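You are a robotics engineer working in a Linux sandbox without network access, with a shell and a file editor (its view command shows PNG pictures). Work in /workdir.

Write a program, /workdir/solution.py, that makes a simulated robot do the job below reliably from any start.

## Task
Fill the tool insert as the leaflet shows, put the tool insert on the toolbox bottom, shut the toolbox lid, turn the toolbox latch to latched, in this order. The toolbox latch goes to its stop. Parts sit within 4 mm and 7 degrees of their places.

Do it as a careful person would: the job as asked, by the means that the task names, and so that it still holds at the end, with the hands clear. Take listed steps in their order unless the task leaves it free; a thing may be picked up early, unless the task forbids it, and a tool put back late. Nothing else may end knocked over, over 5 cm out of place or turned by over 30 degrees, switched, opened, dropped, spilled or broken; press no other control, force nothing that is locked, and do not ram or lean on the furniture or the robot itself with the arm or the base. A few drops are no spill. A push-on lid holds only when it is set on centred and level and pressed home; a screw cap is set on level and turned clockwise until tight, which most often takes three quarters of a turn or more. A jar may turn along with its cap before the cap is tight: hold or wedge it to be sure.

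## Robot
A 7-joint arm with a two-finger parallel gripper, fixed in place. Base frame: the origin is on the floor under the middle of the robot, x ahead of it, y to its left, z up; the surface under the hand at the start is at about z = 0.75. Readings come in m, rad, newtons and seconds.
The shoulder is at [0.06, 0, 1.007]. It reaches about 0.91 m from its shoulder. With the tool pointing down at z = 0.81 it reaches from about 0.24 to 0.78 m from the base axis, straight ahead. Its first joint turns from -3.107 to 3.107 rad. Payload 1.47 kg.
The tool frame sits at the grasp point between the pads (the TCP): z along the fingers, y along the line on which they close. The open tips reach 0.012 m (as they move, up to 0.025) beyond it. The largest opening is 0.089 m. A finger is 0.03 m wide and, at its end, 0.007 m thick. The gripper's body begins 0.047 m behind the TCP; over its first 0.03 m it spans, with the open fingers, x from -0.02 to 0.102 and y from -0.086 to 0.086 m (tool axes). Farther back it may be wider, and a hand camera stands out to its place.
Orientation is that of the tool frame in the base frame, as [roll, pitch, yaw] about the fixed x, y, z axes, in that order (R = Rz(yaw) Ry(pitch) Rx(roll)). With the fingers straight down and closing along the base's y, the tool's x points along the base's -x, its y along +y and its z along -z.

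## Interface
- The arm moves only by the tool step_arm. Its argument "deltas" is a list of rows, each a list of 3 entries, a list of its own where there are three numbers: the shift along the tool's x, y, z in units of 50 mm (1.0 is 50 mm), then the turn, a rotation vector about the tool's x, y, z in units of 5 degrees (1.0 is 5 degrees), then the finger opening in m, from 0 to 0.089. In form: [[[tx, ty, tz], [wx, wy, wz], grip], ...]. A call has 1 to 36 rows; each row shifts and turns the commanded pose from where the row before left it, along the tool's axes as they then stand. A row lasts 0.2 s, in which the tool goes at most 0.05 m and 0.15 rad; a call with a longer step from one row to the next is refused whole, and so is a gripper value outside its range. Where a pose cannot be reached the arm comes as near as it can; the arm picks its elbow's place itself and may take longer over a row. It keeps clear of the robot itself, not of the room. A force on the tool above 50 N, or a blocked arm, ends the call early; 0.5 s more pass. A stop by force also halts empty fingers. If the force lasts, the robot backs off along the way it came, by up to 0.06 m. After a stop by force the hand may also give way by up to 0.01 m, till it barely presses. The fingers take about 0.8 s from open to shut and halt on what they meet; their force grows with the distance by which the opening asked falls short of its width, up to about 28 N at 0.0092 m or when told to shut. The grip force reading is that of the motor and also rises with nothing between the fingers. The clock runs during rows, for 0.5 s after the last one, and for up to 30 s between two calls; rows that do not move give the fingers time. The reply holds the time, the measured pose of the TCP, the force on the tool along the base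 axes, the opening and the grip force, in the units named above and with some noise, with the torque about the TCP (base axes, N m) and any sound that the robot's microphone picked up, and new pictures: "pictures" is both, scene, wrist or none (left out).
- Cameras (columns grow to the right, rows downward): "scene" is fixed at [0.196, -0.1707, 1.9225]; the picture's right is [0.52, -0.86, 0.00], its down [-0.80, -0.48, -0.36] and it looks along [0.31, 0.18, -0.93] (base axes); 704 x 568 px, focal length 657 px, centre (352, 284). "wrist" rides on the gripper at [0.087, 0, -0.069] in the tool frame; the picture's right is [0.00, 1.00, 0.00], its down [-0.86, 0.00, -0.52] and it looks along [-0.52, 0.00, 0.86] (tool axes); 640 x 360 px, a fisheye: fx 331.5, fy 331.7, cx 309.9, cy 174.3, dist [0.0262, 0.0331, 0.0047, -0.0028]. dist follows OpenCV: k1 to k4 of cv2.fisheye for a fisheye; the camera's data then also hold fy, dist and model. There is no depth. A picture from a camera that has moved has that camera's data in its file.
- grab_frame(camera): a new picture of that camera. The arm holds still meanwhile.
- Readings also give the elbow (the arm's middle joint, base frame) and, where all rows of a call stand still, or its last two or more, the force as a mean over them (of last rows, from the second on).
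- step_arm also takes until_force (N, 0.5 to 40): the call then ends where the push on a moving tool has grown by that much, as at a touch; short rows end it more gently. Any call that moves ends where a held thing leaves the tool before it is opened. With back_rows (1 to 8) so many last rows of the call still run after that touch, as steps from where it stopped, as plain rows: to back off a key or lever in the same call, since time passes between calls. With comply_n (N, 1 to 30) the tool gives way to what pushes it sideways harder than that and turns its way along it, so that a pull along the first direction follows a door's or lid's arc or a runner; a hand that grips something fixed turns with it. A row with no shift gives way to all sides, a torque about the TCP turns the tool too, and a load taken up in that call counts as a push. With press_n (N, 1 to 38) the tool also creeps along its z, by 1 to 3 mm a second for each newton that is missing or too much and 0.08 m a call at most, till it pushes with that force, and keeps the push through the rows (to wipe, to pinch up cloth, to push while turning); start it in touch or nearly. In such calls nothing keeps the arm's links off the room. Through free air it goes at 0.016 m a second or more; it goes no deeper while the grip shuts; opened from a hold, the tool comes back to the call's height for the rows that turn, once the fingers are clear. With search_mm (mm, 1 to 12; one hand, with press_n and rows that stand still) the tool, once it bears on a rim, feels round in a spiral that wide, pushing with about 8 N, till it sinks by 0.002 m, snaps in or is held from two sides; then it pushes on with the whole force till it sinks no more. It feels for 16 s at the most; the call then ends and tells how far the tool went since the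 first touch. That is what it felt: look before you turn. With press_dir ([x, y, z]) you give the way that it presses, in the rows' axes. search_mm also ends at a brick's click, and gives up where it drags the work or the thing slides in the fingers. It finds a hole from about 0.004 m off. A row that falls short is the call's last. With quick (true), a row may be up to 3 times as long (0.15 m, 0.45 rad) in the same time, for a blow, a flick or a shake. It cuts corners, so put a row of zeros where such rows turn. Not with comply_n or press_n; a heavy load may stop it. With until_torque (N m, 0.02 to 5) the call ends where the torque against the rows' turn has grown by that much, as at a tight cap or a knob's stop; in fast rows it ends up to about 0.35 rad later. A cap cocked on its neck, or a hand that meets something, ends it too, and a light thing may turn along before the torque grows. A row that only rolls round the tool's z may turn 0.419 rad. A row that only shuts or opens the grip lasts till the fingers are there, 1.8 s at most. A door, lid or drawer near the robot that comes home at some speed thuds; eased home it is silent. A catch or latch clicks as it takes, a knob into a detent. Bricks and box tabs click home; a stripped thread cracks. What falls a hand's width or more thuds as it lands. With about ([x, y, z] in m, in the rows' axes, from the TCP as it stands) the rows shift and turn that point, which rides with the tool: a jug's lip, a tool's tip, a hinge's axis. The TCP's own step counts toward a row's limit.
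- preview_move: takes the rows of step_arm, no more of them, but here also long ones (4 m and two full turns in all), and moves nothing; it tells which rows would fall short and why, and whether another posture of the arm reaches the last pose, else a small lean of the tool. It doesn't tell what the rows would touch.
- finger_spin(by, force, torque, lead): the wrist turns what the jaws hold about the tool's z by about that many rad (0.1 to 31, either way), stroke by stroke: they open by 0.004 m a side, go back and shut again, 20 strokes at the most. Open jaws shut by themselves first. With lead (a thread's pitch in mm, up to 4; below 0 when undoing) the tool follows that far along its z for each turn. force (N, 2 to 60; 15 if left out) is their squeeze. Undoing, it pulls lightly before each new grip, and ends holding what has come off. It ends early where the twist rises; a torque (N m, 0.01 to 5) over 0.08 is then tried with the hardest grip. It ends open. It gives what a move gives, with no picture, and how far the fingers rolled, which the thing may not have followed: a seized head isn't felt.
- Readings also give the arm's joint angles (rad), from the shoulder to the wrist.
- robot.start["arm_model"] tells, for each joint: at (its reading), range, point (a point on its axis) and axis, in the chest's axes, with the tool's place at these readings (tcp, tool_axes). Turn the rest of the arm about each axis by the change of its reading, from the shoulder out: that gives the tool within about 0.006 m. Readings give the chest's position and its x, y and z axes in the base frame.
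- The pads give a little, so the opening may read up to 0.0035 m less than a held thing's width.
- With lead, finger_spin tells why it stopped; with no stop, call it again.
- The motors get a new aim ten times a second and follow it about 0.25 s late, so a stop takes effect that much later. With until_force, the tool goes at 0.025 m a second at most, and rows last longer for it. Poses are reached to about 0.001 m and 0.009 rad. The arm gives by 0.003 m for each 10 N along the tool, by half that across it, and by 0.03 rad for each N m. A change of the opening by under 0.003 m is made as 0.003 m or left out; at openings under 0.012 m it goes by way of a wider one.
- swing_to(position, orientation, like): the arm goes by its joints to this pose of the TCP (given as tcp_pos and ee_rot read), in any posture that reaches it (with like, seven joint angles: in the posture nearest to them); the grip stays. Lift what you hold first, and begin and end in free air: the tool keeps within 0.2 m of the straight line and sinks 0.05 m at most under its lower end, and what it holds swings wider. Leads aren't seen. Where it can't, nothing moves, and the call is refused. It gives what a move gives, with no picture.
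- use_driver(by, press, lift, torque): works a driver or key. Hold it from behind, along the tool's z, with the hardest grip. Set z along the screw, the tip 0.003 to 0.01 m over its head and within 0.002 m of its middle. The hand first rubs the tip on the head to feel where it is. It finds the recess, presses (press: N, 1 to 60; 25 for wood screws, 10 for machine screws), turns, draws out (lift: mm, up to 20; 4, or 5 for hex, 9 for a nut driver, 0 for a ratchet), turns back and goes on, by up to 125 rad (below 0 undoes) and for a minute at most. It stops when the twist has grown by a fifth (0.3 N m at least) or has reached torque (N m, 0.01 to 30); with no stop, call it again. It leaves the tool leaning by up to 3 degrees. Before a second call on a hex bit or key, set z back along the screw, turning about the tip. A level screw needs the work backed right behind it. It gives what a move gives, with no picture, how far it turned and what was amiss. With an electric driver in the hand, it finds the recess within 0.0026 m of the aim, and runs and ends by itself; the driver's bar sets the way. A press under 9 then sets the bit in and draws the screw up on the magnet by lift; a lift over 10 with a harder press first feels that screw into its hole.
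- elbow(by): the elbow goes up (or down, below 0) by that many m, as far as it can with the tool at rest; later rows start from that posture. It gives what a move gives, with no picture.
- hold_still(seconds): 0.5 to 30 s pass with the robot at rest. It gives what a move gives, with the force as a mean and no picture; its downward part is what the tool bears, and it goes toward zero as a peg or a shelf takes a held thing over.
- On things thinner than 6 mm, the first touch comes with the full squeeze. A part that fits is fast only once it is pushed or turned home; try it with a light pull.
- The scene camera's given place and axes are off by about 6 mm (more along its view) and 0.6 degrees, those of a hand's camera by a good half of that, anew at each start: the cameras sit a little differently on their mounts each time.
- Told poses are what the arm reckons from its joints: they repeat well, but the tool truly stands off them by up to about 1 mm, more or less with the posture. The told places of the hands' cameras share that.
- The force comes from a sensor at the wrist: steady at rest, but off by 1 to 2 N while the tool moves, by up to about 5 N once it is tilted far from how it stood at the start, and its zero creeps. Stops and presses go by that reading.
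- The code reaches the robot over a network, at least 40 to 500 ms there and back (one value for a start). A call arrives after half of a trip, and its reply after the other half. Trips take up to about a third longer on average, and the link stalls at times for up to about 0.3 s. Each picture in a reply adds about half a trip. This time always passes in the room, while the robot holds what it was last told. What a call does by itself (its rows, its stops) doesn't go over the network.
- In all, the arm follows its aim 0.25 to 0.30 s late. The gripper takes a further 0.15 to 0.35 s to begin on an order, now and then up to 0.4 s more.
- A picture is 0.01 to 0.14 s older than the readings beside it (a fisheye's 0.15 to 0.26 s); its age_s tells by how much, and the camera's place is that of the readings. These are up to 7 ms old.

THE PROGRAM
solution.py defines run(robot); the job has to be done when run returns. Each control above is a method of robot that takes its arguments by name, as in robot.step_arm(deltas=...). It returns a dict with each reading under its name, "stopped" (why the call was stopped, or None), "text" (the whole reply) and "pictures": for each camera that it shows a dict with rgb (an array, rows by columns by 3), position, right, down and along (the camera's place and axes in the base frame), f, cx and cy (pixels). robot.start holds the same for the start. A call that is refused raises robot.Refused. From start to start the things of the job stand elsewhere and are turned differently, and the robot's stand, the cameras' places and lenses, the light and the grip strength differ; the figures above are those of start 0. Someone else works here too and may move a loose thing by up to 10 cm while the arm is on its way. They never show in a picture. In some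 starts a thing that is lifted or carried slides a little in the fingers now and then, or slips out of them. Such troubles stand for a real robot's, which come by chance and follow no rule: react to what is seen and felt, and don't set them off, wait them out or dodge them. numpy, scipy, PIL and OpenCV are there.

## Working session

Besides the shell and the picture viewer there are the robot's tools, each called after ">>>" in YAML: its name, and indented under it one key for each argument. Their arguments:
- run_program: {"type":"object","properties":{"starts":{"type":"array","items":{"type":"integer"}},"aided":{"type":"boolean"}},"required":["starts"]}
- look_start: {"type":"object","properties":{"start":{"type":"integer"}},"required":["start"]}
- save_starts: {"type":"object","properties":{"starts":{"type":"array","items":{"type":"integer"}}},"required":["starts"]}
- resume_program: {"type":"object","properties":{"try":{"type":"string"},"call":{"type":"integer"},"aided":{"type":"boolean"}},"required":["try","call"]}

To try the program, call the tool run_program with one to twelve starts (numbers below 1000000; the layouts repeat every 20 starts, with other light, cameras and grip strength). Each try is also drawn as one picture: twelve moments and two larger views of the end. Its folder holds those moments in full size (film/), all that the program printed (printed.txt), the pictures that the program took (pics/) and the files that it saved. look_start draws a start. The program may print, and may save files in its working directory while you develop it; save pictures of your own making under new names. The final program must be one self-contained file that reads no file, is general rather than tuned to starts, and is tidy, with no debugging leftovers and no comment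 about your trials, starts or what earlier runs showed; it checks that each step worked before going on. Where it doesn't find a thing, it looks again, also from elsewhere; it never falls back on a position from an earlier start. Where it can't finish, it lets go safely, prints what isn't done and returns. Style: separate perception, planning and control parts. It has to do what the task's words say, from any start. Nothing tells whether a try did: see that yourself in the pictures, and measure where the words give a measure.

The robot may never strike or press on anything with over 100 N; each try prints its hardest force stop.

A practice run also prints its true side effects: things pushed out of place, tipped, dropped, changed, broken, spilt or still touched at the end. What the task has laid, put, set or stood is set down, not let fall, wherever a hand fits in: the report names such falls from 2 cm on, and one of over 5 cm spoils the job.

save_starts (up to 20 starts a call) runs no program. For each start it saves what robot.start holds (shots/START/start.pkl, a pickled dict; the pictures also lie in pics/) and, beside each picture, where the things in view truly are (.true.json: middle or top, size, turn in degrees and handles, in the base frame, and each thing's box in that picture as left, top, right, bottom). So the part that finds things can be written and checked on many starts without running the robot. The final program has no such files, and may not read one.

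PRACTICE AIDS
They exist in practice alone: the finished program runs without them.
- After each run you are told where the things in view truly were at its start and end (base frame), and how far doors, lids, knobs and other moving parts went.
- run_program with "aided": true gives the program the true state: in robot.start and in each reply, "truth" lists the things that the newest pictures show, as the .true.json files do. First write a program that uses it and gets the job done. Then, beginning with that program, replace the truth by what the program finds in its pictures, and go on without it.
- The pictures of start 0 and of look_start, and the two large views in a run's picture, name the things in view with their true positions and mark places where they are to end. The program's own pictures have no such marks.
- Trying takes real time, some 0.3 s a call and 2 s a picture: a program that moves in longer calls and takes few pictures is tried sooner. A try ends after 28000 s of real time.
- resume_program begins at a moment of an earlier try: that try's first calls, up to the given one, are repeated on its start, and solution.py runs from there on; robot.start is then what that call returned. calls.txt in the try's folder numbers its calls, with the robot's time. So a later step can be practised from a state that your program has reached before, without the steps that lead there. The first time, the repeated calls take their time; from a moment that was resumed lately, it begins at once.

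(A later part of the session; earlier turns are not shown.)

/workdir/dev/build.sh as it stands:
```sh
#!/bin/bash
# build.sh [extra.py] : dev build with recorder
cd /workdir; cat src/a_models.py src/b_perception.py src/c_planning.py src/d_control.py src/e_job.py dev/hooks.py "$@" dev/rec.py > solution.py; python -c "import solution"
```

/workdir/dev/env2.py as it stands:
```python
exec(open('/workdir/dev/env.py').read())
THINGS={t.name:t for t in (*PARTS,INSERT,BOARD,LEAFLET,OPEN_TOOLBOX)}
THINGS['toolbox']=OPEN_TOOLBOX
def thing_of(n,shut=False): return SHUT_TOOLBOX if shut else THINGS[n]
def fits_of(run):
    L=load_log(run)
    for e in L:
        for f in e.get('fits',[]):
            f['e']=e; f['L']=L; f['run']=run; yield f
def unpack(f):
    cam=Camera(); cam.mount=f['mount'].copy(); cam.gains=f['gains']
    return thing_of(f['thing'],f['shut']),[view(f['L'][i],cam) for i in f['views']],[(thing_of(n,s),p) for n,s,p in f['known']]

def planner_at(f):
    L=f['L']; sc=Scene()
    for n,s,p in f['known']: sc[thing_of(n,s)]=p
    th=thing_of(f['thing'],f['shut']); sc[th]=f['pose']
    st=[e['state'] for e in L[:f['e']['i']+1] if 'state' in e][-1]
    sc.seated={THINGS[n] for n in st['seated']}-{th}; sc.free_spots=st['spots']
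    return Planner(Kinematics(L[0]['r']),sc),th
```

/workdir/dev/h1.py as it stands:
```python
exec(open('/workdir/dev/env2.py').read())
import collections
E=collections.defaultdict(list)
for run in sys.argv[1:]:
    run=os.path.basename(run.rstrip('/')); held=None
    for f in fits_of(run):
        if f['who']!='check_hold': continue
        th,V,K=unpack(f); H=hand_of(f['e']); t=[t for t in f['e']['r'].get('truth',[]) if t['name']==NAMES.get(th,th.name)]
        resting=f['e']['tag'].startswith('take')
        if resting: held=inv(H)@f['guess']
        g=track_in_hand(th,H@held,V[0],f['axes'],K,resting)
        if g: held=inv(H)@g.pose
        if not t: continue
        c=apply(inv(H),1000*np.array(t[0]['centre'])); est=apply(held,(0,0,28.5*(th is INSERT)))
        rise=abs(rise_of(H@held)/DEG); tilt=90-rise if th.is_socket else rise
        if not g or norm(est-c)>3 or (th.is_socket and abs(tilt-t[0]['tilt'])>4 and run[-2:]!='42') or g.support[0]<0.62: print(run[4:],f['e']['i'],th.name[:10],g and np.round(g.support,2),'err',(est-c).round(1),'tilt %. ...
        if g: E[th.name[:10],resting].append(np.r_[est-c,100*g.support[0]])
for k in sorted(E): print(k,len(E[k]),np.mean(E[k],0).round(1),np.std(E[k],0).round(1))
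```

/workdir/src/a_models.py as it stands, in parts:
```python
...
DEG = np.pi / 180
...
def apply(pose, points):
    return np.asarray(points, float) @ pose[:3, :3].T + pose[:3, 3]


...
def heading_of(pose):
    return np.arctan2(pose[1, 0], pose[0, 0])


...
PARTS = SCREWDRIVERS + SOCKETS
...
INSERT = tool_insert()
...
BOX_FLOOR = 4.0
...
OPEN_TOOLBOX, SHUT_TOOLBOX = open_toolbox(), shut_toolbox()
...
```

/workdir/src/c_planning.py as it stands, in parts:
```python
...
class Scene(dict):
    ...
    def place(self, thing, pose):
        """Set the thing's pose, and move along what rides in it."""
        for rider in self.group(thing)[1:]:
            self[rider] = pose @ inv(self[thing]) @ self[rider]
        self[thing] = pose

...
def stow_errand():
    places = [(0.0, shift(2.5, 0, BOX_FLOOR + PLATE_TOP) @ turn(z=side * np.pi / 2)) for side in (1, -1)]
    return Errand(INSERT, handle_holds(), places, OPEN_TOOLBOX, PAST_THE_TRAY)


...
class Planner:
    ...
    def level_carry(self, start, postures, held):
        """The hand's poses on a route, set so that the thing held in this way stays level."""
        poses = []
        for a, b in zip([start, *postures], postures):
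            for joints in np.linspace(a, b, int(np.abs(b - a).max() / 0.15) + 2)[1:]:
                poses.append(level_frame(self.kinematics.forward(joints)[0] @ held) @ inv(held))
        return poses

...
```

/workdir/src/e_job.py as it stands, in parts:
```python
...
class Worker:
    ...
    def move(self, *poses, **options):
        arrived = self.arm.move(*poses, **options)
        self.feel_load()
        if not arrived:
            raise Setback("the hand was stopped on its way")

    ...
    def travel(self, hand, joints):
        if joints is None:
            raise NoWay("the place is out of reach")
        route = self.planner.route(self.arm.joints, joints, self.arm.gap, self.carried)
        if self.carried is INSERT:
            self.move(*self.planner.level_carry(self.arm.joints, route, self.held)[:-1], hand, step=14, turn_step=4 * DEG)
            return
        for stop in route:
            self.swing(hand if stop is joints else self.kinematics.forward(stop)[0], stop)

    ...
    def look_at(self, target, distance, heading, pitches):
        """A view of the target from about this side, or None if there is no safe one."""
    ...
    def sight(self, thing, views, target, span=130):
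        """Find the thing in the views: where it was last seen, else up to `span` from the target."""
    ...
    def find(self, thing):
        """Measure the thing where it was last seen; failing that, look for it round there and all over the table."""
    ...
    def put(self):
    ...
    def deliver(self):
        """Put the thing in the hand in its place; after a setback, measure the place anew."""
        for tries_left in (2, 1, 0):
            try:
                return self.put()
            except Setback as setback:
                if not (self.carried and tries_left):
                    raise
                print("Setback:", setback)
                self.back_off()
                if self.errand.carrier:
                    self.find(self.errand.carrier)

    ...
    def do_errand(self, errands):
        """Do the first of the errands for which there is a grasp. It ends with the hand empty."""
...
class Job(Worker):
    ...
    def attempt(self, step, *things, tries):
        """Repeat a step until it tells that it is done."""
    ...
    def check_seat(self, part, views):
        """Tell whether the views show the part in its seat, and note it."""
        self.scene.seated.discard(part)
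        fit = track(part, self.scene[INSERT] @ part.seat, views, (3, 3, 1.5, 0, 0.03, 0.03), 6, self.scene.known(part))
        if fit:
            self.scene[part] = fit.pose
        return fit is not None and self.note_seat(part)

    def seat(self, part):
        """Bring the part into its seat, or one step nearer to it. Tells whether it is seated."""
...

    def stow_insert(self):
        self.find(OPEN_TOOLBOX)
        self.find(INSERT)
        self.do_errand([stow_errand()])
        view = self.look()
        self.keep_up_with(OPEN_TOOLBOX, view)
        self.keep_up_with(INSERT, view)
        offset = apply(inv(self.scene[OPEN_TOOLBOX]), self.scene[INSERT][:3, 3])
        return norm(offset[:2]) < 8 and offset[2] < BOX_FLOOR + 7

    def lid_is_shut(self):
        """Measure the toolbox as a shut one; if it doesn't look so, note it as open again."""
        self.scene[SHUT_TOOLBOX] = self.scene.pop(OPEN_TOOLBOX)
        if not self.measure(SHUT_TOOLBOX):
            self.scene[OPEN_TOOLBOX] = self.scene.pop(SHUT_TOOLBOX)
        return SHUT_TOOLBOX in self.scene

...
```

View /workdir/v/a.png

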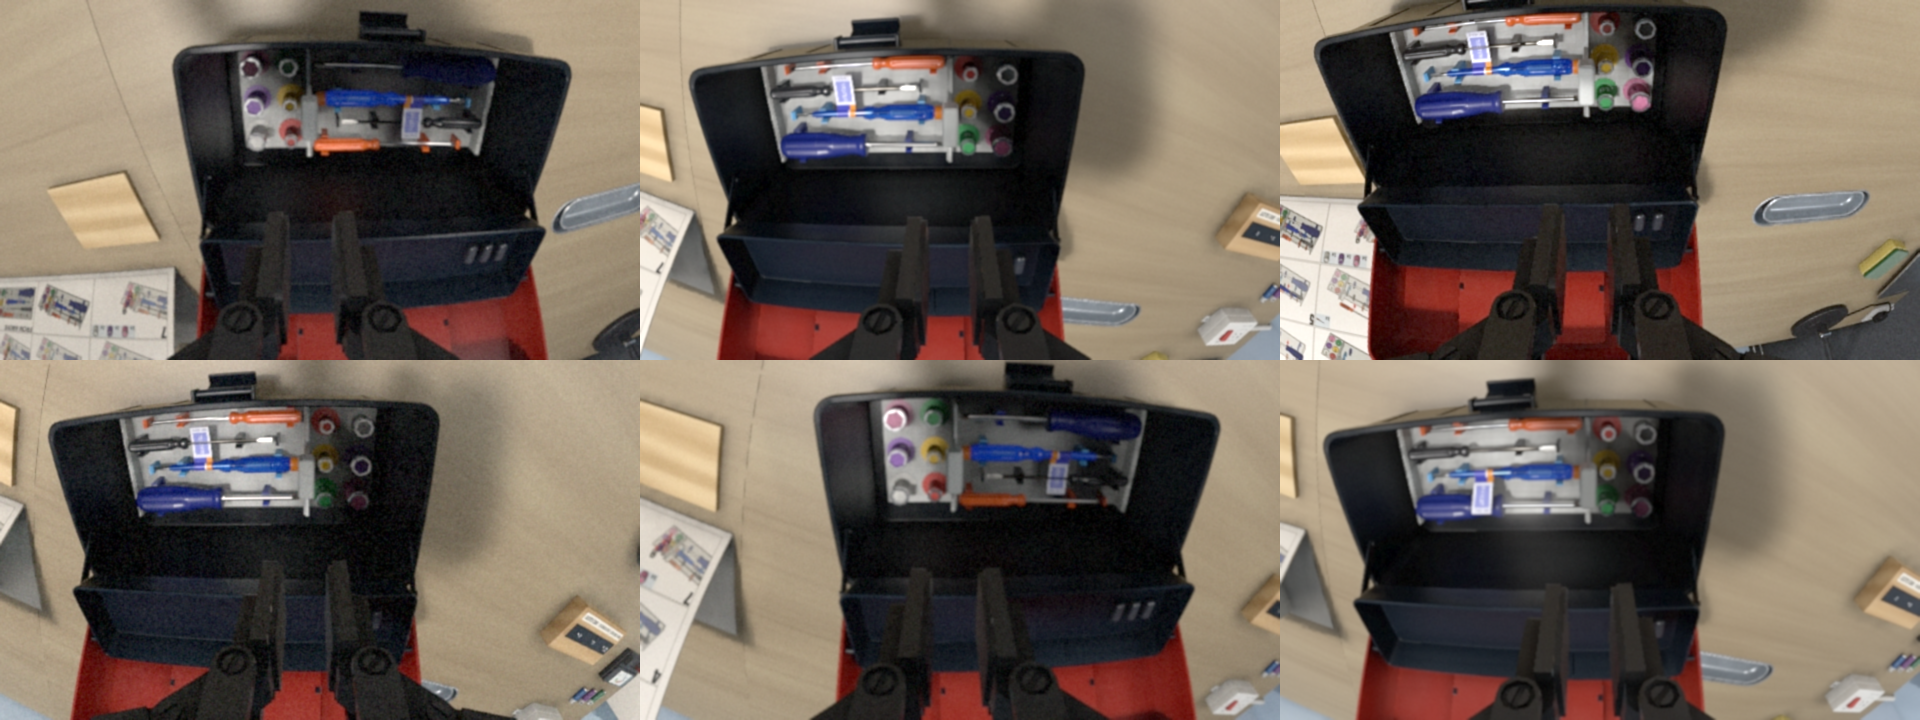

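```bash
cd /workdir; python - <<'E'
def sub(f,a,b):
    s=open('src/'+f).read(); assert s.count(a)==1,(f,a,s.count(a)); open('src/'+f,'w').write(s.replace(a,b))
s=open('src/e_job.py').read()
a=s.index('    def stow_insert'); b=s.index('    def lid_is_shut')
s=s[:a]+'''    def insert_is_stowed(self):
        offset = apply(inv(self.scene[OPEN_TOOLBOX]), self.scene[INSERT][:3, 3])
        return norm(offset[:2]) < 8 and offset[2] < BOX_FLOOR + 7

    def parts_stayed_seated(self):
        """Look down into the toolbox from several sides, until each part has shown in its seat."""
        unseen, target = PARTS, self.scene[INSERT][:3, 3]
        for side in (0, 90, -90, 45, -45):
            view = self.look_at(target, 260, heading_of(self.scene[OPEN_TOOLBOX]) + side * DEG, (31, 25, 38))
            if view and self.sight(INSERT, [view], target, 40):
                unseen = [part for part in unseen if not self.check_seat(part, [view])]
            if not unseen:
                return True
        return False

    def stow_insert(self):
        self.find(OPEN_TOOLBOX)
        if not self.insert_is_stowed():
            self.attempt(self.fill_insert, tries=2)
            self.do_errand([stow_errand()])
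        return self.parts_stayed_seated() and self.insert_is_stowed()

'''+s[b:]
open('src/e_job.py','w').write(s)
sub('e_job.py','''        """Put the thing in the hand in its place; after a setback, measure the place anew."""
        for tries_left in (2, 1, 0):
            try:
                return self.put()
            except Setback as setback:
                if not (self.carried and tries_left):
                    raise''','''        """Put the thing in the hand in its place. After a setback, look anew, but never tilt the insert for it."""
        for tries_left in (2, 1, 0):
            try:
                return self.put()
            except Setback as setback:
                if not (self.carried and tries_left) or self.errand.carrier is OPEN_TOOLBOX:
                    raise''')
sub('e_job.py','''            self.move(*self.planner.level_carry(self.arm.joints, route, self.held)[:-1], hand, step=14, turn_step=4 * DEG)
''','''            poses = self.planner.level_carry(self.arm.joints, route, self.held)
            self.move(*poses[:-1], hand, step=14, turn_step=4 * DEG, until_force=10)
''')
E
sed -i "s/f\['who'\]!='check_hold'/f['who'] not in ('check_hold','track_in_hand')/" dev/h1.py
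dev/build.sh
```

```text
(no output)
```

>>> run_program:
  starts: [60,61,65,67,69,70,71,72,73,74,75,76]
  aided: true

```text
start 60: the program ran to its end; ended at 925 s after 345 calls; force stops 0; side effects: none; picture: runs/019_start60/film.png
truly, at the start (base frame, m): tool insert middle [0.482, 0.04, 0.782], turned -17.0 degrees; big cross-head screwdriver middle [0.495, -0.257, 0.76], turned -97.0 degrees; mains tester screwdriver middle [0.589, -0.204, 0.756], turned -58.0 degrees; slim flat screwdriver middle [0.622, -0.36, 0.755], turned -75.0 degrees; slim cross-head screwdriver middle [0.499, -0.47, 0.755], turned 47.0 degrees; red wrench socket middle [0.681, 0.008, 0.771], turned 12.0 degrees; yellow wrench socket middle [0.667, 0.046, 0.771], turned 28.0 degrees; green wrench socket middle [0.698, -0.041, 0.771], turned -90.0 degrees; white wrench socket middle [0.642, -0.041, 0.771], turned -90.0 degrees; purple wrench socket middle [0.718, 0.011, 0.771], turned 109.0 degrees; pink wrench socket middle [0.642, 0.005, 0.771], turned -90.0 degrees; toolbox bottom top [0.545, 0.333, 0.754], turned -106.0 degrees; toolbox lid middle [0.685, 0.293, 0.897], turned to 120.0 degrees (shut 0.0, open 120.0); toolbox latch middle [0.481, 0.35, 0.81], turned to 160.0 degrees (shut 0.0, open 160.0); right tray link middle [0.56, 0.193, 0.851], turned to 120.0 degrees (shut 0.0, open 120.0); toolbox tray middle [0.636, 0.311, 0.866], turned to 120.0 degrees (shut 0.0, open 120.0)
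truly, at the end (base frame, m): toolbox lid middle [0.56, 0.331, 0.871], turned to -0.0 degrees (shut 0.0, open 120.0); toolbox latch middle [0.481, 0.352, 0.846], turned to -0.0 degrees (shut 0.0, open 160.0); toolbox handle middle [0.588, 0.323, 0.88], turned to -0.0 degrees (shut 0.0, open 90.0); toolbox middle [0.557, 0.332, 0.797], turned -105.0 degrees
truly, parts that move: toolbox lid turns from 0 (shut) to 120 (open) degrees: 120 at the start, -0 to 120 on the way, -0 at the end; toolbox latch turns from 0 (shut) to 160 (open) degrees: 160 at the start, -0 to 160 on the way, -0 at the end; right tray link turns from 0 (shut) to 120 (open) degrees: 120 at the start, 120 to 120 on the way, 120 at the end; toolbox tray turns from 0 (shut) to 120 (open) degrees: 120 at the start, -0 to 120 on the way, -0 at the end; tester flag label turns from 0 (shut) to 170 (open) degrees: 4 at the start, -5.5 to 4.1 on the way, -4.9 at the end; left tray link turns from 0 (shut) to 120 (open) degrees: 120 at the start, -0 to 120 on the way, -0 at the end; toolbox handle turns from 0 (shut) to 90 (open) degrees: -0 at the start, -0 to -0 on the way, -0 at the end
Done.

start 61: the program ran to its end; ended at 959 s after 362 calls; force stops 0; side effects: none; picture: runs/019_start61/film.png
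truly, at the start (base frame, m): tool insert middle [0.536, 0.012, 0.782], turned -178.0 degrees; big cross-head screwdriver middle [0.523, -0.176, 0.76], turned -62.0 degrees; mains tester screwdriver middle [0.656, -0.22, 0.756], turned -82.0 degrees; slim flat screwdriver middle [0.566, -0.32, 0.755], turned 44.0 degrees; slim cross-head screwdriver middle [0.546, -0.402, 0.755], turned 54.0 degrees; red wrench socket middle [0.732, 0.046, 0.771], turned 34.0 degrees; yellow wrench socket middle [0.763, 0.054, 0.771], turned -146.0 degrees; green wrench socket middle [0.748, 0.009, 0.771], turned -90.0 degrees; white wrench socket middle [0.692, 0.009, 0.771], turned -90.0 degrees; purple wrench socket middle [0.719, 0.094, 0.771], turned 119.0 degrees; pink wrench socket middle [0.692, 0.055, 0.771], turned -90.0 degrees; toolbox bottom top [0.608, 0.371, 0.754], turned -79.0 degrees; toolbox lid middle [0.751, 0.4, 0.897], turned to 120.0 degrees (shut 0.0, open 120.0); toolbox latch middle [0.543, 0.358, 0.81], turned to 160.0 degrees (shut 0.0, open 160.0); right tray link middle [0.685, 0.254, 0.851], turned to 120.0 degrees (shut 0.0, open 120.0)
truly, at the end (base frame, m): toolbox lid middle [0.62, 0.375, 0.871], turned to -0.0 degrees (shut 0.0, open 120.0); toolbox latch middle [0.54, 0.359, 0.846], turned to -0.0 degrees (shut 0.0, open 160.0); toolbox handle middle [0.648, 0.381, 0.88], turned to -0.0 degrees (shut 0.0, open 90.0); toolbox middle [0.617, 0.375, 0.797], turned -79.0 degrees
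truly, parts that move: toolbox lid turns from 0 (shut) to 120 (open) degrees: 120 at the start, -0 to 120 on the way, -0 at the end; toolbox latch turns from 0 (shut) to 160 (open) degrees: 160 at the start, 0 to 160 on the way, -0 at the end; right tray link turns from 0 (shut) to 120 (open) degrees: 120 at the start, -0 to 120 on the way, -0 at the end; toolbox tray turns from 0 (shut) to 120 (open) degrees: 120 at the start, -0 to 120 on the way, -0 at the end; tester flag label turns from 0 (shut) to 170 (open) degrees: 4 at the start, -2.4 to 4.1 on the way, -2.4 at the end; left tray link turns from 0 (shut) to 120 (open) degrees: 120 at the start, 120 to 120 on the way, 120 at the end; toolbox handle turns from 0 (shut) to 90 (open) degrees: -0 at the start, -0 to -0 on the way, -0 at the end
Done.

start 65: the program ran to its end; ended at 1322 s after 457 calls; force stops 0; side effects: none; picture: runs/019_start65/film.png
truly, at the start (base frame, m): tool insert middle [0.48, 0.031, 0.782], turned 5.0 degrees; big cross-head screwdriver middle [0.479, -0.205, 0.76], turned -80.0 degrees; mains tester screwdriver middle [0.62, -0.146, 0.756], turned -68.0 degrees; slim flat screwdriver middle [0.605, -0.352, 0.755], turned 45.0 degrees; slim cross-head screwdriver middle [0.537, -0.455, 0.755], turned 44.0 degrees; red wrench socket middle [0.698, 0.005, 0.771], turned -90.0 degrees; yellow wrench socket middle [0.657, 0.037, 0.771], turned -95.0 degrees; green wrench socket middle [0.698, -0.041, 0.771], turned -90.0 degrees; white wrench socket middle [0.642, -0.041, 0.771], turned -90.0 degrees; purple wrench socket middle [0.698, 0.051, 0.771], turned -90.0 degrees; pink wrench socket middle [0.642, 0.005, 0.771], turned -90.0 degrees;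 toolbox bottom top [0.565, 0.289, 0.754], turned -96.0 degrees; toolbox lid middle [0.71, 0.275, 0.897], turned to 120.0 degrees (shut 0.0, open 120.0); toolbox latch middle [0.499, 0.296, 0.81], turned to 160.0 degrees (shut 0.0, open 160.0); right tray link middle [0.605, 0.155, 0.851], turned to 120.0 degrees (shut 0.0, open 120.0); toolbox tray middle [0.659, 0.284, 0.866], turned to 120.0 degrees (shut 0.0, open 120.0)
truly, at the end (base frame, m): toolbox lid middle [0.582, 0.289, 0.871], turned to -0.0 degrees (shut 0.0, open 120.0); toolbox latch middle [0.501, 0.298, 0.846], turned to -0.0 degrees (shut 0.0, open 160.0); toolbox handle middle [0.611, 0.286, 0.88], turned to -0.0 degrees (shut 0.0, open 90.0); toolbox middle [0.579, 0.289, 0.797], turned -97.0 degrees
truly, parts that move: toolbox lid turns from 0 (shut) to 120 (open) degrees: 120 at the start, -0 to 120 on the way, -0 at the end; toolbox latch turns from 0 (shut) to 160 (open) degrees: 160 at the start, -0 to 160 on the way, -0 at the end; right tray link turns from 0 (shut) to 120 (open) degrees: 120 at the start, -0 to 120 on the way, -0 at the end; toolbox tray turns from 0 (shut) to 120 (open) degrees: 120 at the start, -0 to 120 on the way, -0 at the end; tester flag label turns from 0 (shut) to 170 (open) degrees: 4 at the start, -8.9 to 4.1 on the way, -8.4 at the end; toolbox handle turns from 0 (shut) to 90 (open) degrees: 0.1 at the start, -0 to 0.1 on the way, -0 at the end; left tray link turns from 0 (shut) to 120 (open) degrees: 120 at the start, -0 to 120 on the way, -0 at the end
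Setback: the purple socket slipped out of the fingers
Setback: the white socket slipped out of the fingers
Done.

start 67: the program ran to its end; ended at 4922 s after 1815 calls; force stops 0; side effects: none; picture: runs/019_start67/film.png
truly, at the start (base frame, m): tool insert middle [0.596, -0.009, 0.782], turned -92.0 degrees; big cross-head screwdriver middle [0.515, -0.226, 0.76], turned -79.0 degrees; mains tester screwdriver middle [0.664, -0.268, 0.756], turned -40.0 degrees; slim flat screwdriver middle [0.535, -0.403, 0.755], turned 77.0 degrees; slim cross-head screwdriver middle [0.674, -0.452, 0.755], turned 71.0 degrees; red wrench socket middle [0.763, -0.005, 0.771], turned -124.0 degrees; yellow wrench socket middle [0.692, 0.051, 0.771], turned -90.0 degrees; green wrench socket middle [0.748, -0.041, 0.771], turned -90.0 degrees; white wrench socket middle [0.692, -0.041, 0.771], turned -90.0 degrees; purple wrench socket middle [0.748, 0.051, 0.771], turned -90.0 degrees; pink wrench socket middle [0.706, 0.021, 0.771], turned -3.0 degrees; toolbox bottom top [0.627, 0.292, 0.754], turned -107.0 degrees; toolbox lid middle [0.767, 0.251, 0.897], turned to 120.0 degrees (shut 0.0, open 120.0); toolbox latch middle [0.564, 0.311, 0.81], turned to 160.0 degrees (shut 0.0, open 160.0); right tray link middle [0.641, 0.153, 0.851], turned to 120.0 degrees (shut 0.0, open 120.0)
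truly, at the end (base frame, m): tool insert middle [0.597, -0.012, 0.782], turned -93.0 degrees; big cross-head screwdriver middle [0.566, 0.019, 0.77], turned -93.0 degrees; mains tester screwdriver middle [0.596, 0.008, 0.769], turned 87.0 degrees; slim flat screwdriver middle [0.618, 0.028, 0.768], turned -92.0 degrees; slim cross-head screwdriver middle [0.638, 0.006, 0.768], turned 87.0 degrees; red wrench socket middle [0.626, -0.083, 0.766], turned -92.0 degrees; green wrench socket middle [0.56, -0.079, 0.766], turned 24.0 degrees; white wrench socket middle [0.692, -0.041, 0.771], turned -90.0 degrees; purple wrench socket middle [0.748, 0.051, 0.771], turned -90.0 degrees; pink wrench socket middle [0.559, -0.109, 0.766], turned 151.0 degrees; toolbox bottom top [0.627, 0.292, 0.754], turned -107.0 degrees; toolbox lid middle [0.767, 0.251, 0.897], turned to 120.0 degrees (shut 0.0, open 120.0); toolbox latch middle [0.564, 0.311, 0.81], turned to 160.0 degrees (shut 0.0, open 160.0)
truly, parts that move: toolbox lid turns from 0 (shut) to 120 (open) degrees: 120 at the start, 120 to 120 on the way, 120 at the end; toolbox latch turns from 0 (shut) to 160 (open) degrees: 160 at the start, 160 to 160 on the way, 160 at the end; right tray link turns from 0 (shut) to 120 (open) degrees: 120 at the start, 120 to 120 on the way, 120 at the end; toolbox tray turns from 0 (shut) to 120 (open) degrees: 120 at the start, 120 to 120 on the way, 120 at the end; tester flag label turns from 0 (shut) to 170 (open) degrees: 4 at the start, 2.3 to 4.1 on the way, 2.3 at the end; toolbox handle turns from 0 (shut) to 90 (open) degrees: 0.1 at the start, 0.1 to 0.1 on the way, 0.1 at the end; left tray link turns from 0 (shut) to 120 (open) degrees: 120 at the start, 120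 to 120 on the way, 120 at the end
Setback: the purple socket can't be found
Setback: the purple socket can't be found
Setback: the purple socket can't be found
Setback: the purple socket can't be found
Setback: the purple socket can't be found
Setback: the purple socket can't be found
Setback: the purple socket can't be found
Setback: the purple socket can't be found
Setback: the purple socket can't be found
Setback: the purple socket can't be found
Setback: the purple socket can't be found
Setback: the purple socket can't be found
Setback: the purple socket can't be found
Setback: the purple socket can't be found
Setback: the purple socket can't be found
Setback: the purple socket can't be found
Setback: the purple socket can't be found
Setback: the purple socket can't be found
Setback: the purple socket can't be found
Setback: the purple socket can't be found
Setback: the purple socket can't be found
Setback: the purple socket can't be found
Setback: the purple socket can't be found
Setback: the purple socket can't be found
Setback: the purple socket can't be found
Setback: the purple socket can't be found
Setback: the purple socket can't be found
Setback: the purple socket can't be found
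Setback: the purple socket can't be found
Setback: the purple socket can't be found
Setback: the purple socket can't be found
Setback: the purple socket can't be found
Setback: the purple socket can't be found
Setback: the purple socket can't be found
Setback: the purple socket can't be found
Setback: the purple socket can't be found
Setback: the purple socket can't be found
Setback: the purple socket can't be found
Setback: the purple socket can't be found
Not done: filling the tool insert, putting the insert into the toolbox, shutting the lid, latching the toolbox (the purple socket can't be found).

start 69: the program ran to its end; ended at 1304 s after 515 calls; force stops 0; side effects: none; picture: runs/019_start69/film.png
truly, at the start (base frame, m): tool insert middle [0.578, -0.099, 0.782], turned -83.0 degrees; big cross-head screwdriver middle [0.538, -0.32, 0.76], turned -72.0 degrees; mains tester screwdriver middle [0.627, -0.327, 0.756], turned -76.0 degrees; slim flat screwdriver middle [0.587, -0.49, 0.755], turned 89.0 degrees; slim cross-head screwdriver middle [0.538, -0.539, 0.755], turned 71.0 degrees; red wrench socket middle [0.749, -0.086, 0.771], turned -116.0 degrees; yellow wrench socket middle [0.692, -0.049, 0.771], turned -90.0 degrees; green wrench socket middle [0.748, -0.141, 0.771], turned -90.0 degrees; white wrench socket middle [0.692, -0.141, 0.771], turned -90.0 degrees; purple wrench socket middle [0.748, -0.049, 0.771], turned -90.0 degrees; pink wrench socket middle [0.692, -0.095, 0.771], turned -90.0 degrees; toolbox bottom top [0.633, 0.23, 0.754], turned -118.0 degrees; toolbox lid middle [0.761, 0.16, 0.897], turned to 120.0 degrees (shut 0.0, open 120.0); toolbox latch middle [0.574, 0.261, 0.81], turned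 to 160.0 degrees (shut 0.0, open 160.0); right tray link middle [0.617, 0.09, 0.851], turned to 120.0 degrees (shut 0.0, open 120.0)
truly, at the end (base frame, m): toolbox lid middle [0.646, 0.225, 0.871], turned to -0.0 degrees (shut 0.0, open 120.0); toolbox latch middle [0.574, 0.264, 0.846], turned to -0.0 degrees (shut 0.0, open 160.0); toolbox handle middle [0.671, 0.212, 0.88], turned to -0.0 degrees (shut 0.0, open 90.0); toolbox middle [0.643, 0.227, 0.797], turned -119.0 degrees
truly, parts that move: toolbox lid turns from 0 (shut) to 120 (open) degrees: 120 at the start, -0 to 120 on the way, -0 at the end; toolbox latch turns from 0 (shut) to 160 (open) degrees: 160 at the start, -0 to 160 on the way, -0 at the end; right tray link turns from 0 (shut) to 120 (open) degrees: 120 at the start, 120 to 120 on the way, 120 at the end; toolbox tray turns from 0 (shut) to 120 (open) degrees: 120 at the start, -0 to 120 on the way, -0 at the end; tester flag label turns from 0 (shut) to 170 (open) degrees: 4 at the start, -171.5 to 4.1 on the way, -155.1 at the end; left tray link turns from 0 (shut) to 120 (open) degrees: 120 at the start, -0 to 120 on the way, -0 at the end; toolbox handle turns from 0 (shut) to 90 (open) degrees: -0 at the start, -0 to -0 on the way, -0 at the end
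Setback: the mains tester didn't go down into its place
Setback: the mains tester didn't go down into its place
Setback: the mains tester can't be put in its place as it is held
Setback: the mains tester can't be put in its place as it is held
Setback: the mains tester can't be put in its place as it is held
Setback: the hand was stopped on its way
Setback: the hand was stopped on its way
Setback: the hand was stopped on its way
Setback: the hand was stopped on its way
Setback: the hand was stopped on its way
Setback: the hand was stopped on its way
Setback: the hand was stopped on its way
Setback: the hand was stopped on its way
Done.

start 70: the program ran to its end; ended at 1021 s after 343 calls; force stops 0; side effects: none; picture: runs/019_start70/film.png
truly, at the start (base frame, m): tool insert middle [0.577, -0.005, 0.782], turned -100.0 degrees; big cross-head screwdriver middle [0.501, -0.235, 0.76], turned -103.0 degrees; mains tester screwdriver middle [0.659, -0.266, 0.756], turned -40.0 degrees; slim flat screwdriver middle [0.633, -0.424, 0.755], turned 92.0 degrees; slim cross-head screwdriver middle [0.573, -0.522, 0.755], turned 13.0 degrees; red wrench socket middle [0.732, -0.055, 0.771], turned -55.0 degrees; yellow wrench socket middle [0.672, -0.008, 0.771], turned -118.0 degrees; green wrench socket middle [0.719, -0.015, 0.771], turned 6.0 degrees; white wrench socket middle [0.766, -0.056, 0.771], turned 16.0 degrees; purple wrench socket middle [0.748, 0.001, 0.771], turned -90.0 degrees; pink wrench socket middle [0.692, -0.045, 0.771], turned -90.0 degrees; toolbox bottom top [0.63, 0.291, 0.754], turned -99.0 degrees; toolbox lid middle [0.775, 0.269, 0.897], turned to 120.0 degrees (shut 0.0, open 120.0); toolbox latch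 middle [0.565, 0.301, 0.81], turned to 160.0 degrees (shut 0.0, open 160.0)
truly, at the end (base frame, m): toolbox lid middle [0.646, 0.292, 0.871], turned to -0.0 degrees (shut 0.0, open 120.0); toolbox latch middle [0.565, 0.304, 0.846], turned to -0.0 degrees (shut 0.0, open 160.0); toolbox handle middle [0.674, 0.287, 0.88], turned to -0.0 degrees (shut 0.0, open 90.0); toolbox middle [0.643, 0.292, 0.797], turned -99.0 degrees
truly, parts that move: toolbox lid turns from 0 (shut) to 120 (open) degrees: 120 at the start, -0 to 120 on the way, -0 at the end; toolbox latch turns from 0 (shut) to 160 (open) degrees: 160 at the start, -0 to 160 on the way, -0 at the end; right tray link turns from 0 (shut) to 120 (open) degrees: 120 at the start, -0 to 120 on the way, -0 at the end; toolbox tray turns from 0 (shut) to 120 (open) degrees: 120 at the start, -0 to 120 on the way, -0 at the end; tester flag label turns from 0 (shut) to 170 (open) degrees: 4 at the start, -7.3 to 4.1 on the way, -6.9 at the end; left tray link turns from 0 (shut) to 120 (open) degrees: 120 at the start, 120 to 120 on the way, 120 at the end; toolbox handle turns from 0 (shut) to 90 (open) degrees: -0 at the start, -0 to -0 on the way, -0 at the end
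Done.

start 71: the program ran to its end; ended at 1678 s after 638 calls; force stops 0; side effects: none; picture: runs/019_start71/film.png
truly, at the start (base frame, m): tool insert middle [0.525, 0.104, 0.782], turned -84.0 degrees; big cross-head screwdriver middle [0.464, -0.12, 0.76], turned -72.0 degrees; mains tester screwdriver middle [0.605, -0.099, 0.756], turned -32.0 degrees; slim flat screwdriver middle [0.611, -0.269, 0.755], turned 93.0 degrees; slim cross-head screwdriver middle [0.611, -0.386, 0.755], turned 12.0 degrees; red wrench socket middle [0.698, 0.105, 0.771], turned -90.0 degrees; yellow wrench socket middle [0.642, 0.151, 0.771], turned -90.0 degrees; green wrench socket middle [0.687, 0.07, 0.771], turned -72.0 degrees; white wrench socket middle [0.642, 0.059, 0.771], turned -90.0 degrees; purple wrench socket middle [0.698, 0.151, 0.771], turned -90.0 degrees; pink wrench socket middle [0.642, 0.105, 0.771], turned -90.0 degrees; toolbox bottom top [0.559, 0.421, 0.754], turned -114.0 degrees; toolbox lid middle [0.693, 0.363, 0.897], turned to 120.0 degrees (shut 0.0, open 120.0); toolbox latch middle [0.499, 0.448, 0.81], turned to 160.0 degrees (shut 0.0, open 160.0); tester flag label middle [0.61, -0.125, 0.754], turned to 4.0 degrees (shut 0.0, open 170.0)
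truly, at the end (base frame, m): toolbox lid middle [0.573, 0.413, 0.871], turned to -0.0 degrees (shut 0.0, open 120.0); toolbox latch middle [0.499, 0.447, 0.846], turned to -0.0 degrees (shut 0.0, open 160.0); toolbox handle middle [0.599, 0.401, 0.88], turned to -0.0 degrees (shut 0.0, open 90.0); toolbox middle [0.57, 0.414, 0.797], turned -114.0 degrees
truly, parts that move: toolbox lid turns from 0 (shut) to 120 (open) degrees: 120 at the start, -0 to 120 on the way, -0 at the end; toolbox latch turns from 0 (shut) to 160 (open) degrees: 160 at the start, -0 to 160 on the way, -0 at the end; tester flag label turns from 0 (shut) to 170 (open) degrees: 4 at the start, -2.4 to 4.1 on the way, -2.4 at the end; right tray link turns from 0 (shut) to 120 (open) degrees: 120 at the start, 120 to 120 on the way, 120 at the end; toolbox tray turns from 0 (shut) to 120 (open) degrees: 120 at the start, -0 to 120 on the way, -0 at the end; left tray link turns from 0 (shut) to 120 (open) degrees: 120 at the start, -0 to 120 on the way, -0 at the end; toolbox handle turns from 0 (shut) to 90 (open) degrees: 0.1 at the start, -0 to 0.1 on the way, -0 at the end
Setback: the yellow socket can't be found
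Setback: the yellow socket can't be found
Setback: the yellow socket can't be found
Done.

start 72: the program ran to its end; ended at 153 s after 66 calls; force stops 0; side effects: none; picture: runs/019_start72/film.png
truly, at the start (base frame, m): tool insert middle [0.579, 0.015, 0.782], turned -95.0 degrees; big cross-head screwdriver middle [0.52, -0.216, 0.76], turned -81.0 degrees; mains tester screwdriver middle [0.612, -0.207, 0.756], turned -70.0 degrees; slim flat screwdriver middle [0.528, -0.403, 0.755], turned 87.0 degrees; slim cross-head screwdriver middle [0.619, -0.437, 0.755], turned 63.0 degrees; red wrench socket middle [0.726, 0.003, 0.771], turned -3.0 degrees; yellow wrench socket middle [0.692, 0.051, 0.771], turned -90.0 degrees; green wrench socket middle [0.748, -0.041, 0.771], turned -90.0 degrees; white wrench socket middle [0.672, 0.011, 0.771], turned -75.0 degrees; purple wrench socket middle [0.748, 0.051, 0.771], turned -90.0 degrees; pink wrench socket middle [0.763, 0.017, 0.771], turned 25.0 degrees; toolbox bottom top [0.637, 0.342, 0.754], turned -109.0 degrees; toolbox lid middle [0.775, 0.294, 0.897], turned to 120.0 degrees (shut 0.0, open 120.0); toolbox latch middle [0.575, 0.364, 0.81], turned to 160.0 degrees (shut 0.0, open 160.0)
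truly, at the end (base frame, m): tool insert middle [0.579, 0.015, 0.782], turned -95.0 degrees; big cross-head screwdriver middle [0.52, -0.216, 0.76], turned -81.0 degrees; mains tester screwdriver middle [0.612, -0.207, 0.756], turned -70.0 degrees; slim flat screwdriver middle [0.528, -0.403, 0.755], turned 87.0 degrees; red wrench socket middle [0.726, 0.003, 0.771], turned -3.0 degrees; yellow wrench socket middle [0.692, 0.051, 0.771], turned -90.0 degrees; green wrench socket middle [0.748, -0.041, 0.771], turned -90.0 degrees; white wrench socket middle [0.672, 0.011, 0.771], turned -75.0 degrees; purple wrench socket middle [0.748, 0.051, 0.771], turned -90.0 degrees; pink wrench socket middle [0.763, 0.017, 0.771], turned 25.0 degrees; toolbox bottom top [0.637, 0.342, 0.754], turned -109.0 degrees; toolbox lid middle [0.775, 0.294, 0.897], turned to 120.0 degrees (shut 0.0, open 120.0); toolbox latch middle [0.575, 0.364, 0.81], turned to 160.0 degrees (shut 0.0, open 160.0); socket board middle [0.72, 0.005, 0.754], turned -90.0 degrees; tester flag label middle [0.6, -0.231, 0.754], turned to 4.0 degrees (shut 0.0, open 170.0); right tray link middle [0.644, 0.202, 0.851], turned to 120.0 degrees (shut 0.0, open 120.0)
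truly, parts that move: toolbox lid turns from 0 (shut) to 120 (open) degrees: 120 at the start, 120 to 120 on the way, 120 at the end; toolbox latch turns from 0 (shut) to 160 (open) degrees: 160 at the start, 160 to 160 on the way, 160 at the end; right tray link turns from 0 (shut) to 120 (open) degrees: 120 at the start, 120 to 120 on the way, 120 at the end; toolbox tray turns from 0 (shut) to 120 (open) degrees: 120 at the start, 120 to 120 on the way, 120 at the end; tester flag label turns from 0 (shut) to 170 (open) degrees: 4 at the start, 4 to 4 on the way, 4 at the end
Setback: the views of the tool insert don't agree
Setback: the views of the tool insert don't agree
Setback: the views of the tool insert don't agree
Not done: finding the things, filling the tool insert, putting the insert into the toolbox, shutting the lid, latching the toolbox (the views of the tool insert don't agree).

start 73: the program ran to its end; ended at 1028 s after 378 calls; force stops 0; side effects: none; picture: runs/019_start73/film.png
truly, at the start (base frame, m): tool insert middle [0.538, 0.008, 0.782], turned -83.0 degrees; big cross-head screwdriver middle [0.496, -0.227, 0.76], turned -79.0 degrees; mains tester screwdriver middle [0.599, -0.238, 0.756], turned -50.0 degrees; slim flat screwdriver middle [0.503, -0.404, 0.755], turned 63.0 degrees; slim cross-head screwdriver middle [0.634, -0.46, 0.755], turned 69.0 degrees; red wrench socket middle [0.698, 0.005, 0.771], turned -90.0 degrees; yellow wrench socket middle [0.642, 0.051, 0.771], turned -90.0 degrees; green wrench socket middle [0.698, -0.041, 0.771], turned -90.0 degrees; white wrench socket middle [0.642, -0.041, 0.771], turned -90.0 degrees; purple wrench socket middle [0.671, 0.047, 0.771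], turned 91.0 degrees; pink wrench socket middle [0.668, 0.015, 0.771], turned -7.0 degrees; toolbox bottom top [0.563, 0.325, 0.754], turned -94.0 degrees; toolbox lid middle [0.709, 0.313, 0.897], turned to 120.0 degrees (shut 0.0, open 120.0); toolbox latch middle [0.498, 0.33, 0.81], turned to 160.0 degrees (shut 0.0, open 160.0); tester flag label middle [0.596, -0.265, 0.754], turned to 4.0 degrees (shut 0.0, open 170.0)
truly, at the end (base frame, m): toolbox lid middle [0.578, 0.325, 0.871], turned to -0.0 degrees (shut 0.0, open 120.0); toolbox latch middle [0.497, 0.332, 0.846], turned to -0.0 degrees (shut 0.0, open 160.0); toolbox handle middle [0.607, 0.323, 0.88], turned to -0.0 degrees (shut 0.0, open 90.0); toolbox middle [0.575, 0.325, 0.797], turned -95.0 degrees
truly, parts that move: toolbox lid turns from 0 (shut) to 120 (open) degrees: 120 at the start, -0 to 120 on the way, -0 at the end; toolbox latch turns from 0 (shut) to 160 (open) degrees: 160 at the start, -0 to 160 on the way, -0 at the end; tester flag label turns from 0 (shut) to 170 (open) degrees: 4 at the start, -53.5 to 4 on the way, -53.1 at the end; right tray link turns from 0 (shut) to 120 (open) degrees: 120 at the start, 120 to 120 on the way, 120 at the end; toolbox tray turns from 0 (shut) to 120 (open) degrees: 120 at the start, -0 to 120 on the way, -0 at the end; left tray link turns from 0 (shut) to 120 (open) degrees: 120 at the start, 119.8 to 120 on the way, 119.8 at the end; toolbox handle turns from 0 (shut) to 90 (open) degrees: -0 at the start, -0 to -0 on the way, -0 at the end
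Setback: the purple socket isn't where it was
Done.

start 74: the program ran to its end; ended at 1006 s after 404 calls; force stops 0; side effects: none; picture: runs/019_start74/film.png
truly, at the start (base frame, m): tool insert middle [0.584, 0.093, 0.782], turned -87.0 degrees; big cross-head screwdriver middle [0.532, -0.142, 0.76], turned -73.0 degrees; mains tester screwdriver middle [0.656, -0.136, 0.756], turned -55.0 degrees; slim flat screwdriver middle [0.621, -0.27, 0.755], turned -157.0 degrees; slim cross-head screwdriver middle [0.542, -0.349, 0.755], turned 12.0 degrees; red wrench socket middle [0.729, 0.118, 0.771], turned -15.0 degrees; yellow wrench socket middle [0.699, 0.154, 0.771], turned -93.0 degrees; green wrench socket middle [0.751, 0.059, 0.771], turned -93.0 degrees; white wrench socket middle [0.695, 0.062, 0.771], turned -93.0 degrees; purple wrench socket middle [0.755, 0.151, 0.771], turned -93.0 degrees; pink wrench socket middle [0.697, 0.108, 0.771], turned -93.0 degrees; toolbox bottom top [0.639, 0.391, 0.754], turned -97.0 degrees; toolbox lid middle [0.784, 0.373, 0.897], turned to 120.0 degrees (shut 0.0, open 120.0); toolbox latch middle [0.574, 0.399, 0.81], turned to 160.0 degrees (shut 0.0, open 160.0); tester flag label middle [0.65, -0.163, 0.754], turned to 4.0 degrees (shut 0.0, open 170.0)
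truly, at the end (base frame, m): toolbox lid middle [0.654, 0.39, 0.871], turned to -0.0 degrees (shut 0.0, open 120.0); toolbox latch middle [0.573, 0.4, 0.846], turned to -0.0 degrees (shut 0.0, open 160.0); toolbox handle middle [0.682, 0.386, 0.88], turned to -0.0 degrees (shut 0.0, open 90.0); toolbox middle [0.65, 0.39, 0.797], turned -97.0 degrees
truly, parts that move: toolbox lid turns from 0 (shut) to 120 (open) degrees: 120 at the start, -0 to 120 on the way, -0 at the end; toolbox latch turns from 0 (shut) to 160 (open) degrees: 160 at the start, -0 to 160 on the way, -0 at the end; tester flag label turns from 0 (shut) to 170 (open) degrees: 4 at the start, -2.5 to 4.1 on the way, -2.4 at the end; right tray link turns from 0 (shut) to 120 (open) degrees: 120 at the start, 120 to 120 on the way, 120 at the end; toolbox tray turns from 0 (shut) to 120 (open) degrees: 120 at the start, -0 to 120 on the way, -0 at the end; left tray link turns from 0 (shut) to 120 (open) degrees: 120 at the start, -0 to 120 on the way, -0 at the end; toolbox handle turns from 0 (shut) to 90 (open) degrees: -0 at the start, -0 to -0 on the way, -0 at the end
Setback: the views of the tool insert don't agree
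Setback: the hand was stopped on its way
Setback: the hand was stopped on its way
Done.

start 75: the program ran to its end; ended at 85 s after 33 calls; force stops 0; side effects: none; picture: runs/019_start75/film.png
truly, at the start (base frame, m): tool insert middle [0.544, 0.023, 0.782], turned -91.0 degrees; big cross-head screwdriver middle [0.504, -0.223, 0.76], turned -88.0 degrees; mains tester screwdriver middle [0.628, -0.178, 0.756], turned -65.0 degrees; slim flat screwdriver middle [0.451, -0.328, 0.755], turned 97.0 degrees; slim cross-head screwdriver middle [0.501, -0.464, 0.755], turned 20.0 degrees; red wrench socket middle [0.698, 0.005, 0.771], turned -90.0 degrees; yellow wrench socket middle [0.642, 0.051, 0.771], turned -90.0 degrees; green wrench socket middle [0.698, -0.041, 0.771], turned -90.0 degrees; white wrench socket middle [0.642, -0.041, 0.771], turned -90.0 degrees; purple wrench socket middle [0.698, 0.051, 0.771], turned -90.0 degrees; pink wrench socket middle [0.642, 0.005, 0.771], turned -90.0 degrees; toolbox bottom top [0.59, 0.335, 0.754], turned -75.0 degrees; toolbox lid middle [0.732, 0.372, 0.897], turned to 120.0 degrees (shut 0.0, open 120.0); toolbox latch middle [0.526, 0.319, 0.81], turned to 160.0 degrees (shut 0.0, open 160.0)
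truly, at the end (base frame, m): tool insert middle [0.544, 0.023, 0.782], turned -91.0 degrees; big cross-head screwdriver middle [0.504, -0.223, 0.76], turned -88.0 degrees; mains tester screwdriver middle [0.628, -0.178, 0.756], turned -65.0 degrees; slim flat screwdriver middle [0.451, -0.328, 0.755], turned 97.0 degrees; slim cross-head screwdriver middle [0.501, -0.464, 0.755], turned 20.0 degrees; red wrench socket middle [0.698, 0.005, 0.771], turned -90.0 degrees; yellow wrench socket middle [0.642, 0.051, 0.771], turned -90.0 degrees; green wrench socket middle [0.698, -0.041, 0.771], turned -90.0 degrees; white wrench socket middle [0.642, -0.041, 0.771], turned -90.0 degrees; purple wrench socket middle [0.698, 0.051, 0.771], turned -90.0 degrees; pink wrench socket middle [0.642, 0.005, 0.771], turned -90.0 degrees; toolbox bottom top [0.59, 0.335, 0.754], turned -75.0 degrees; toolbox lid middle [0.732, 0.372, 0.897], turned to 120.0 degrees (shut 0.0, open 120.0); toolbox latch middle [0.526, 0.319, 0.81], turned to 160.0 degrees (shut 0.0, open 160.0); socket board middle [0.67, 0.005, 0.754], turned -90.0 degrees; right tray link middle [0.674, 0.223, 0.851], turned to 120.0 degrees (shut 0.0, open 120.0)
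truly, parts that move: toolbox lid turns from 0 (shut) to 120 (open) degrees: 120 at the start, 120 to 120 on the way, 120 at the end; toolbox latch turns from 0 (shut) to 160 (open) degrees: 160 at the start, 160 to 160 on the way, 160 at the end; right tray link turns from 0 (shut) to 120 (open) degrees: 120 at the start, 120 to 120 on the way, 120 at the end; toolbox tray turns from 0 (shut) to 120 (open) degrees: 120 at the start, 120 to 120 on the way, 120 at the end; tester flag label turns from 0 (shut) to 170 (open) degrees: 4 at the start, 4 to 4 on the way, 4 at the end
Setback: the tool insert can't be found
Setback: the tool insert can't be found
Setback: the tool insert can't be found
Not done: finding the things, filling the tool insert, putting the insert into the toolbox, shutting the lid, latching the toolbox (the tool insert can't be found).

start 76: the program ran to its end; ended at 1069 s after 393 calls; force stops 0; side effects: none; picture: runs/019_start76/film.png
truly, at the start (base frame, m): tool insert middle [0.574, 0.039, 0.782], turned -84.0 degrees; big cross-head screwdriver middle [0.512, -0.211, 0.76], turned -69.0 degrees; mains tester screwdriver middle [0.627, -0.189, 0.756], turned -42.0 degrees; slim flat screwdriver middle [0.545, -0.351, 0.755], turned 167.0 degrees; slim cross-head screwdriver middle [0.599, -0.453, 0.755], turned 62.0 degrees; red wrench socket middle [0.748, 0.005, 0.771], turned -90.0 degrees; yellow wrench socket middle [0.692, 0.051, 0.771], turned -90.0 degrees; green wrench socket middle [0.748, -0.041, 0.771], turned -90.0 degrees; white wrench socket middle [0.692, -0.041, 0.771], turned -90.0 degrees; purple wrench socket middle [0.767, 0.047, 0.771], turned -90.0 degrees; pink wrench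 socket middle [0.692, 0.005, 0.771], turned -90.0 degrees; toolbox bottom top [0.617, 0.344, 0.754], turned -86.0 degrees; toolbox lid middle [0.763, 0.354, 0.897], turned to 120.0 degrees (shut 0.0, open 120.0); toolbox latch middle [0.551, 0.34, 0.81], turned to 160.0 degrees (shut 0.0, open 160.0)
truly, at the end (base frame, m): toolbox lid middle [0.633, 0.341, 0.871], turned to -0.0 degrees (shut 0.0, open 120.0); toolbox latch middle [0.552, 0.335, 0.846], turned to -0.0 degrees (shut 0.0, open 160.0); toolbox handle middle [0.662, 0.343, 0.88], turned to -0.0 degrees (shut 0.0, open 90.0); toolbox middle [0.63, 0.34, 0.797], turned -86.0 degrees
truly, parts that move: toolbox lid turns from 0 (shut) to 120 (open) degrees: 120 at the start, -0 to 120 on the way, -0 at the end; toolbox latch turns from 0 (shut) to 160 (open) degrees: 160 at the start, -0 to 160 on the way, -0 at the end; right tray link turns from 0 (shut) to 120 (open) degrees: 120 at the start, -0 to 120 on the way, -0 at the end; toolbox tray turns from 0 (shut) to 120 (open) degrees: 120 at the start, -0 to 120 on the way, -0 at the end; tester flag label turns from 0 (shut) to 170 (open) degrees: 4 at the start, -5.4 to 4.1 on the way, -5 at the end; left tray link turns from 0 (shut) to 120 (open) degrees: 120 at the start, -0 to 120 on the way, -0 at the end; toolbox handle turns from 0 (shut) to 90 (open) degrees: -0 at the start, -0 to -0 on the way, -0 at the end
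Setback: the yellow socket isn't where it was
Done.
```

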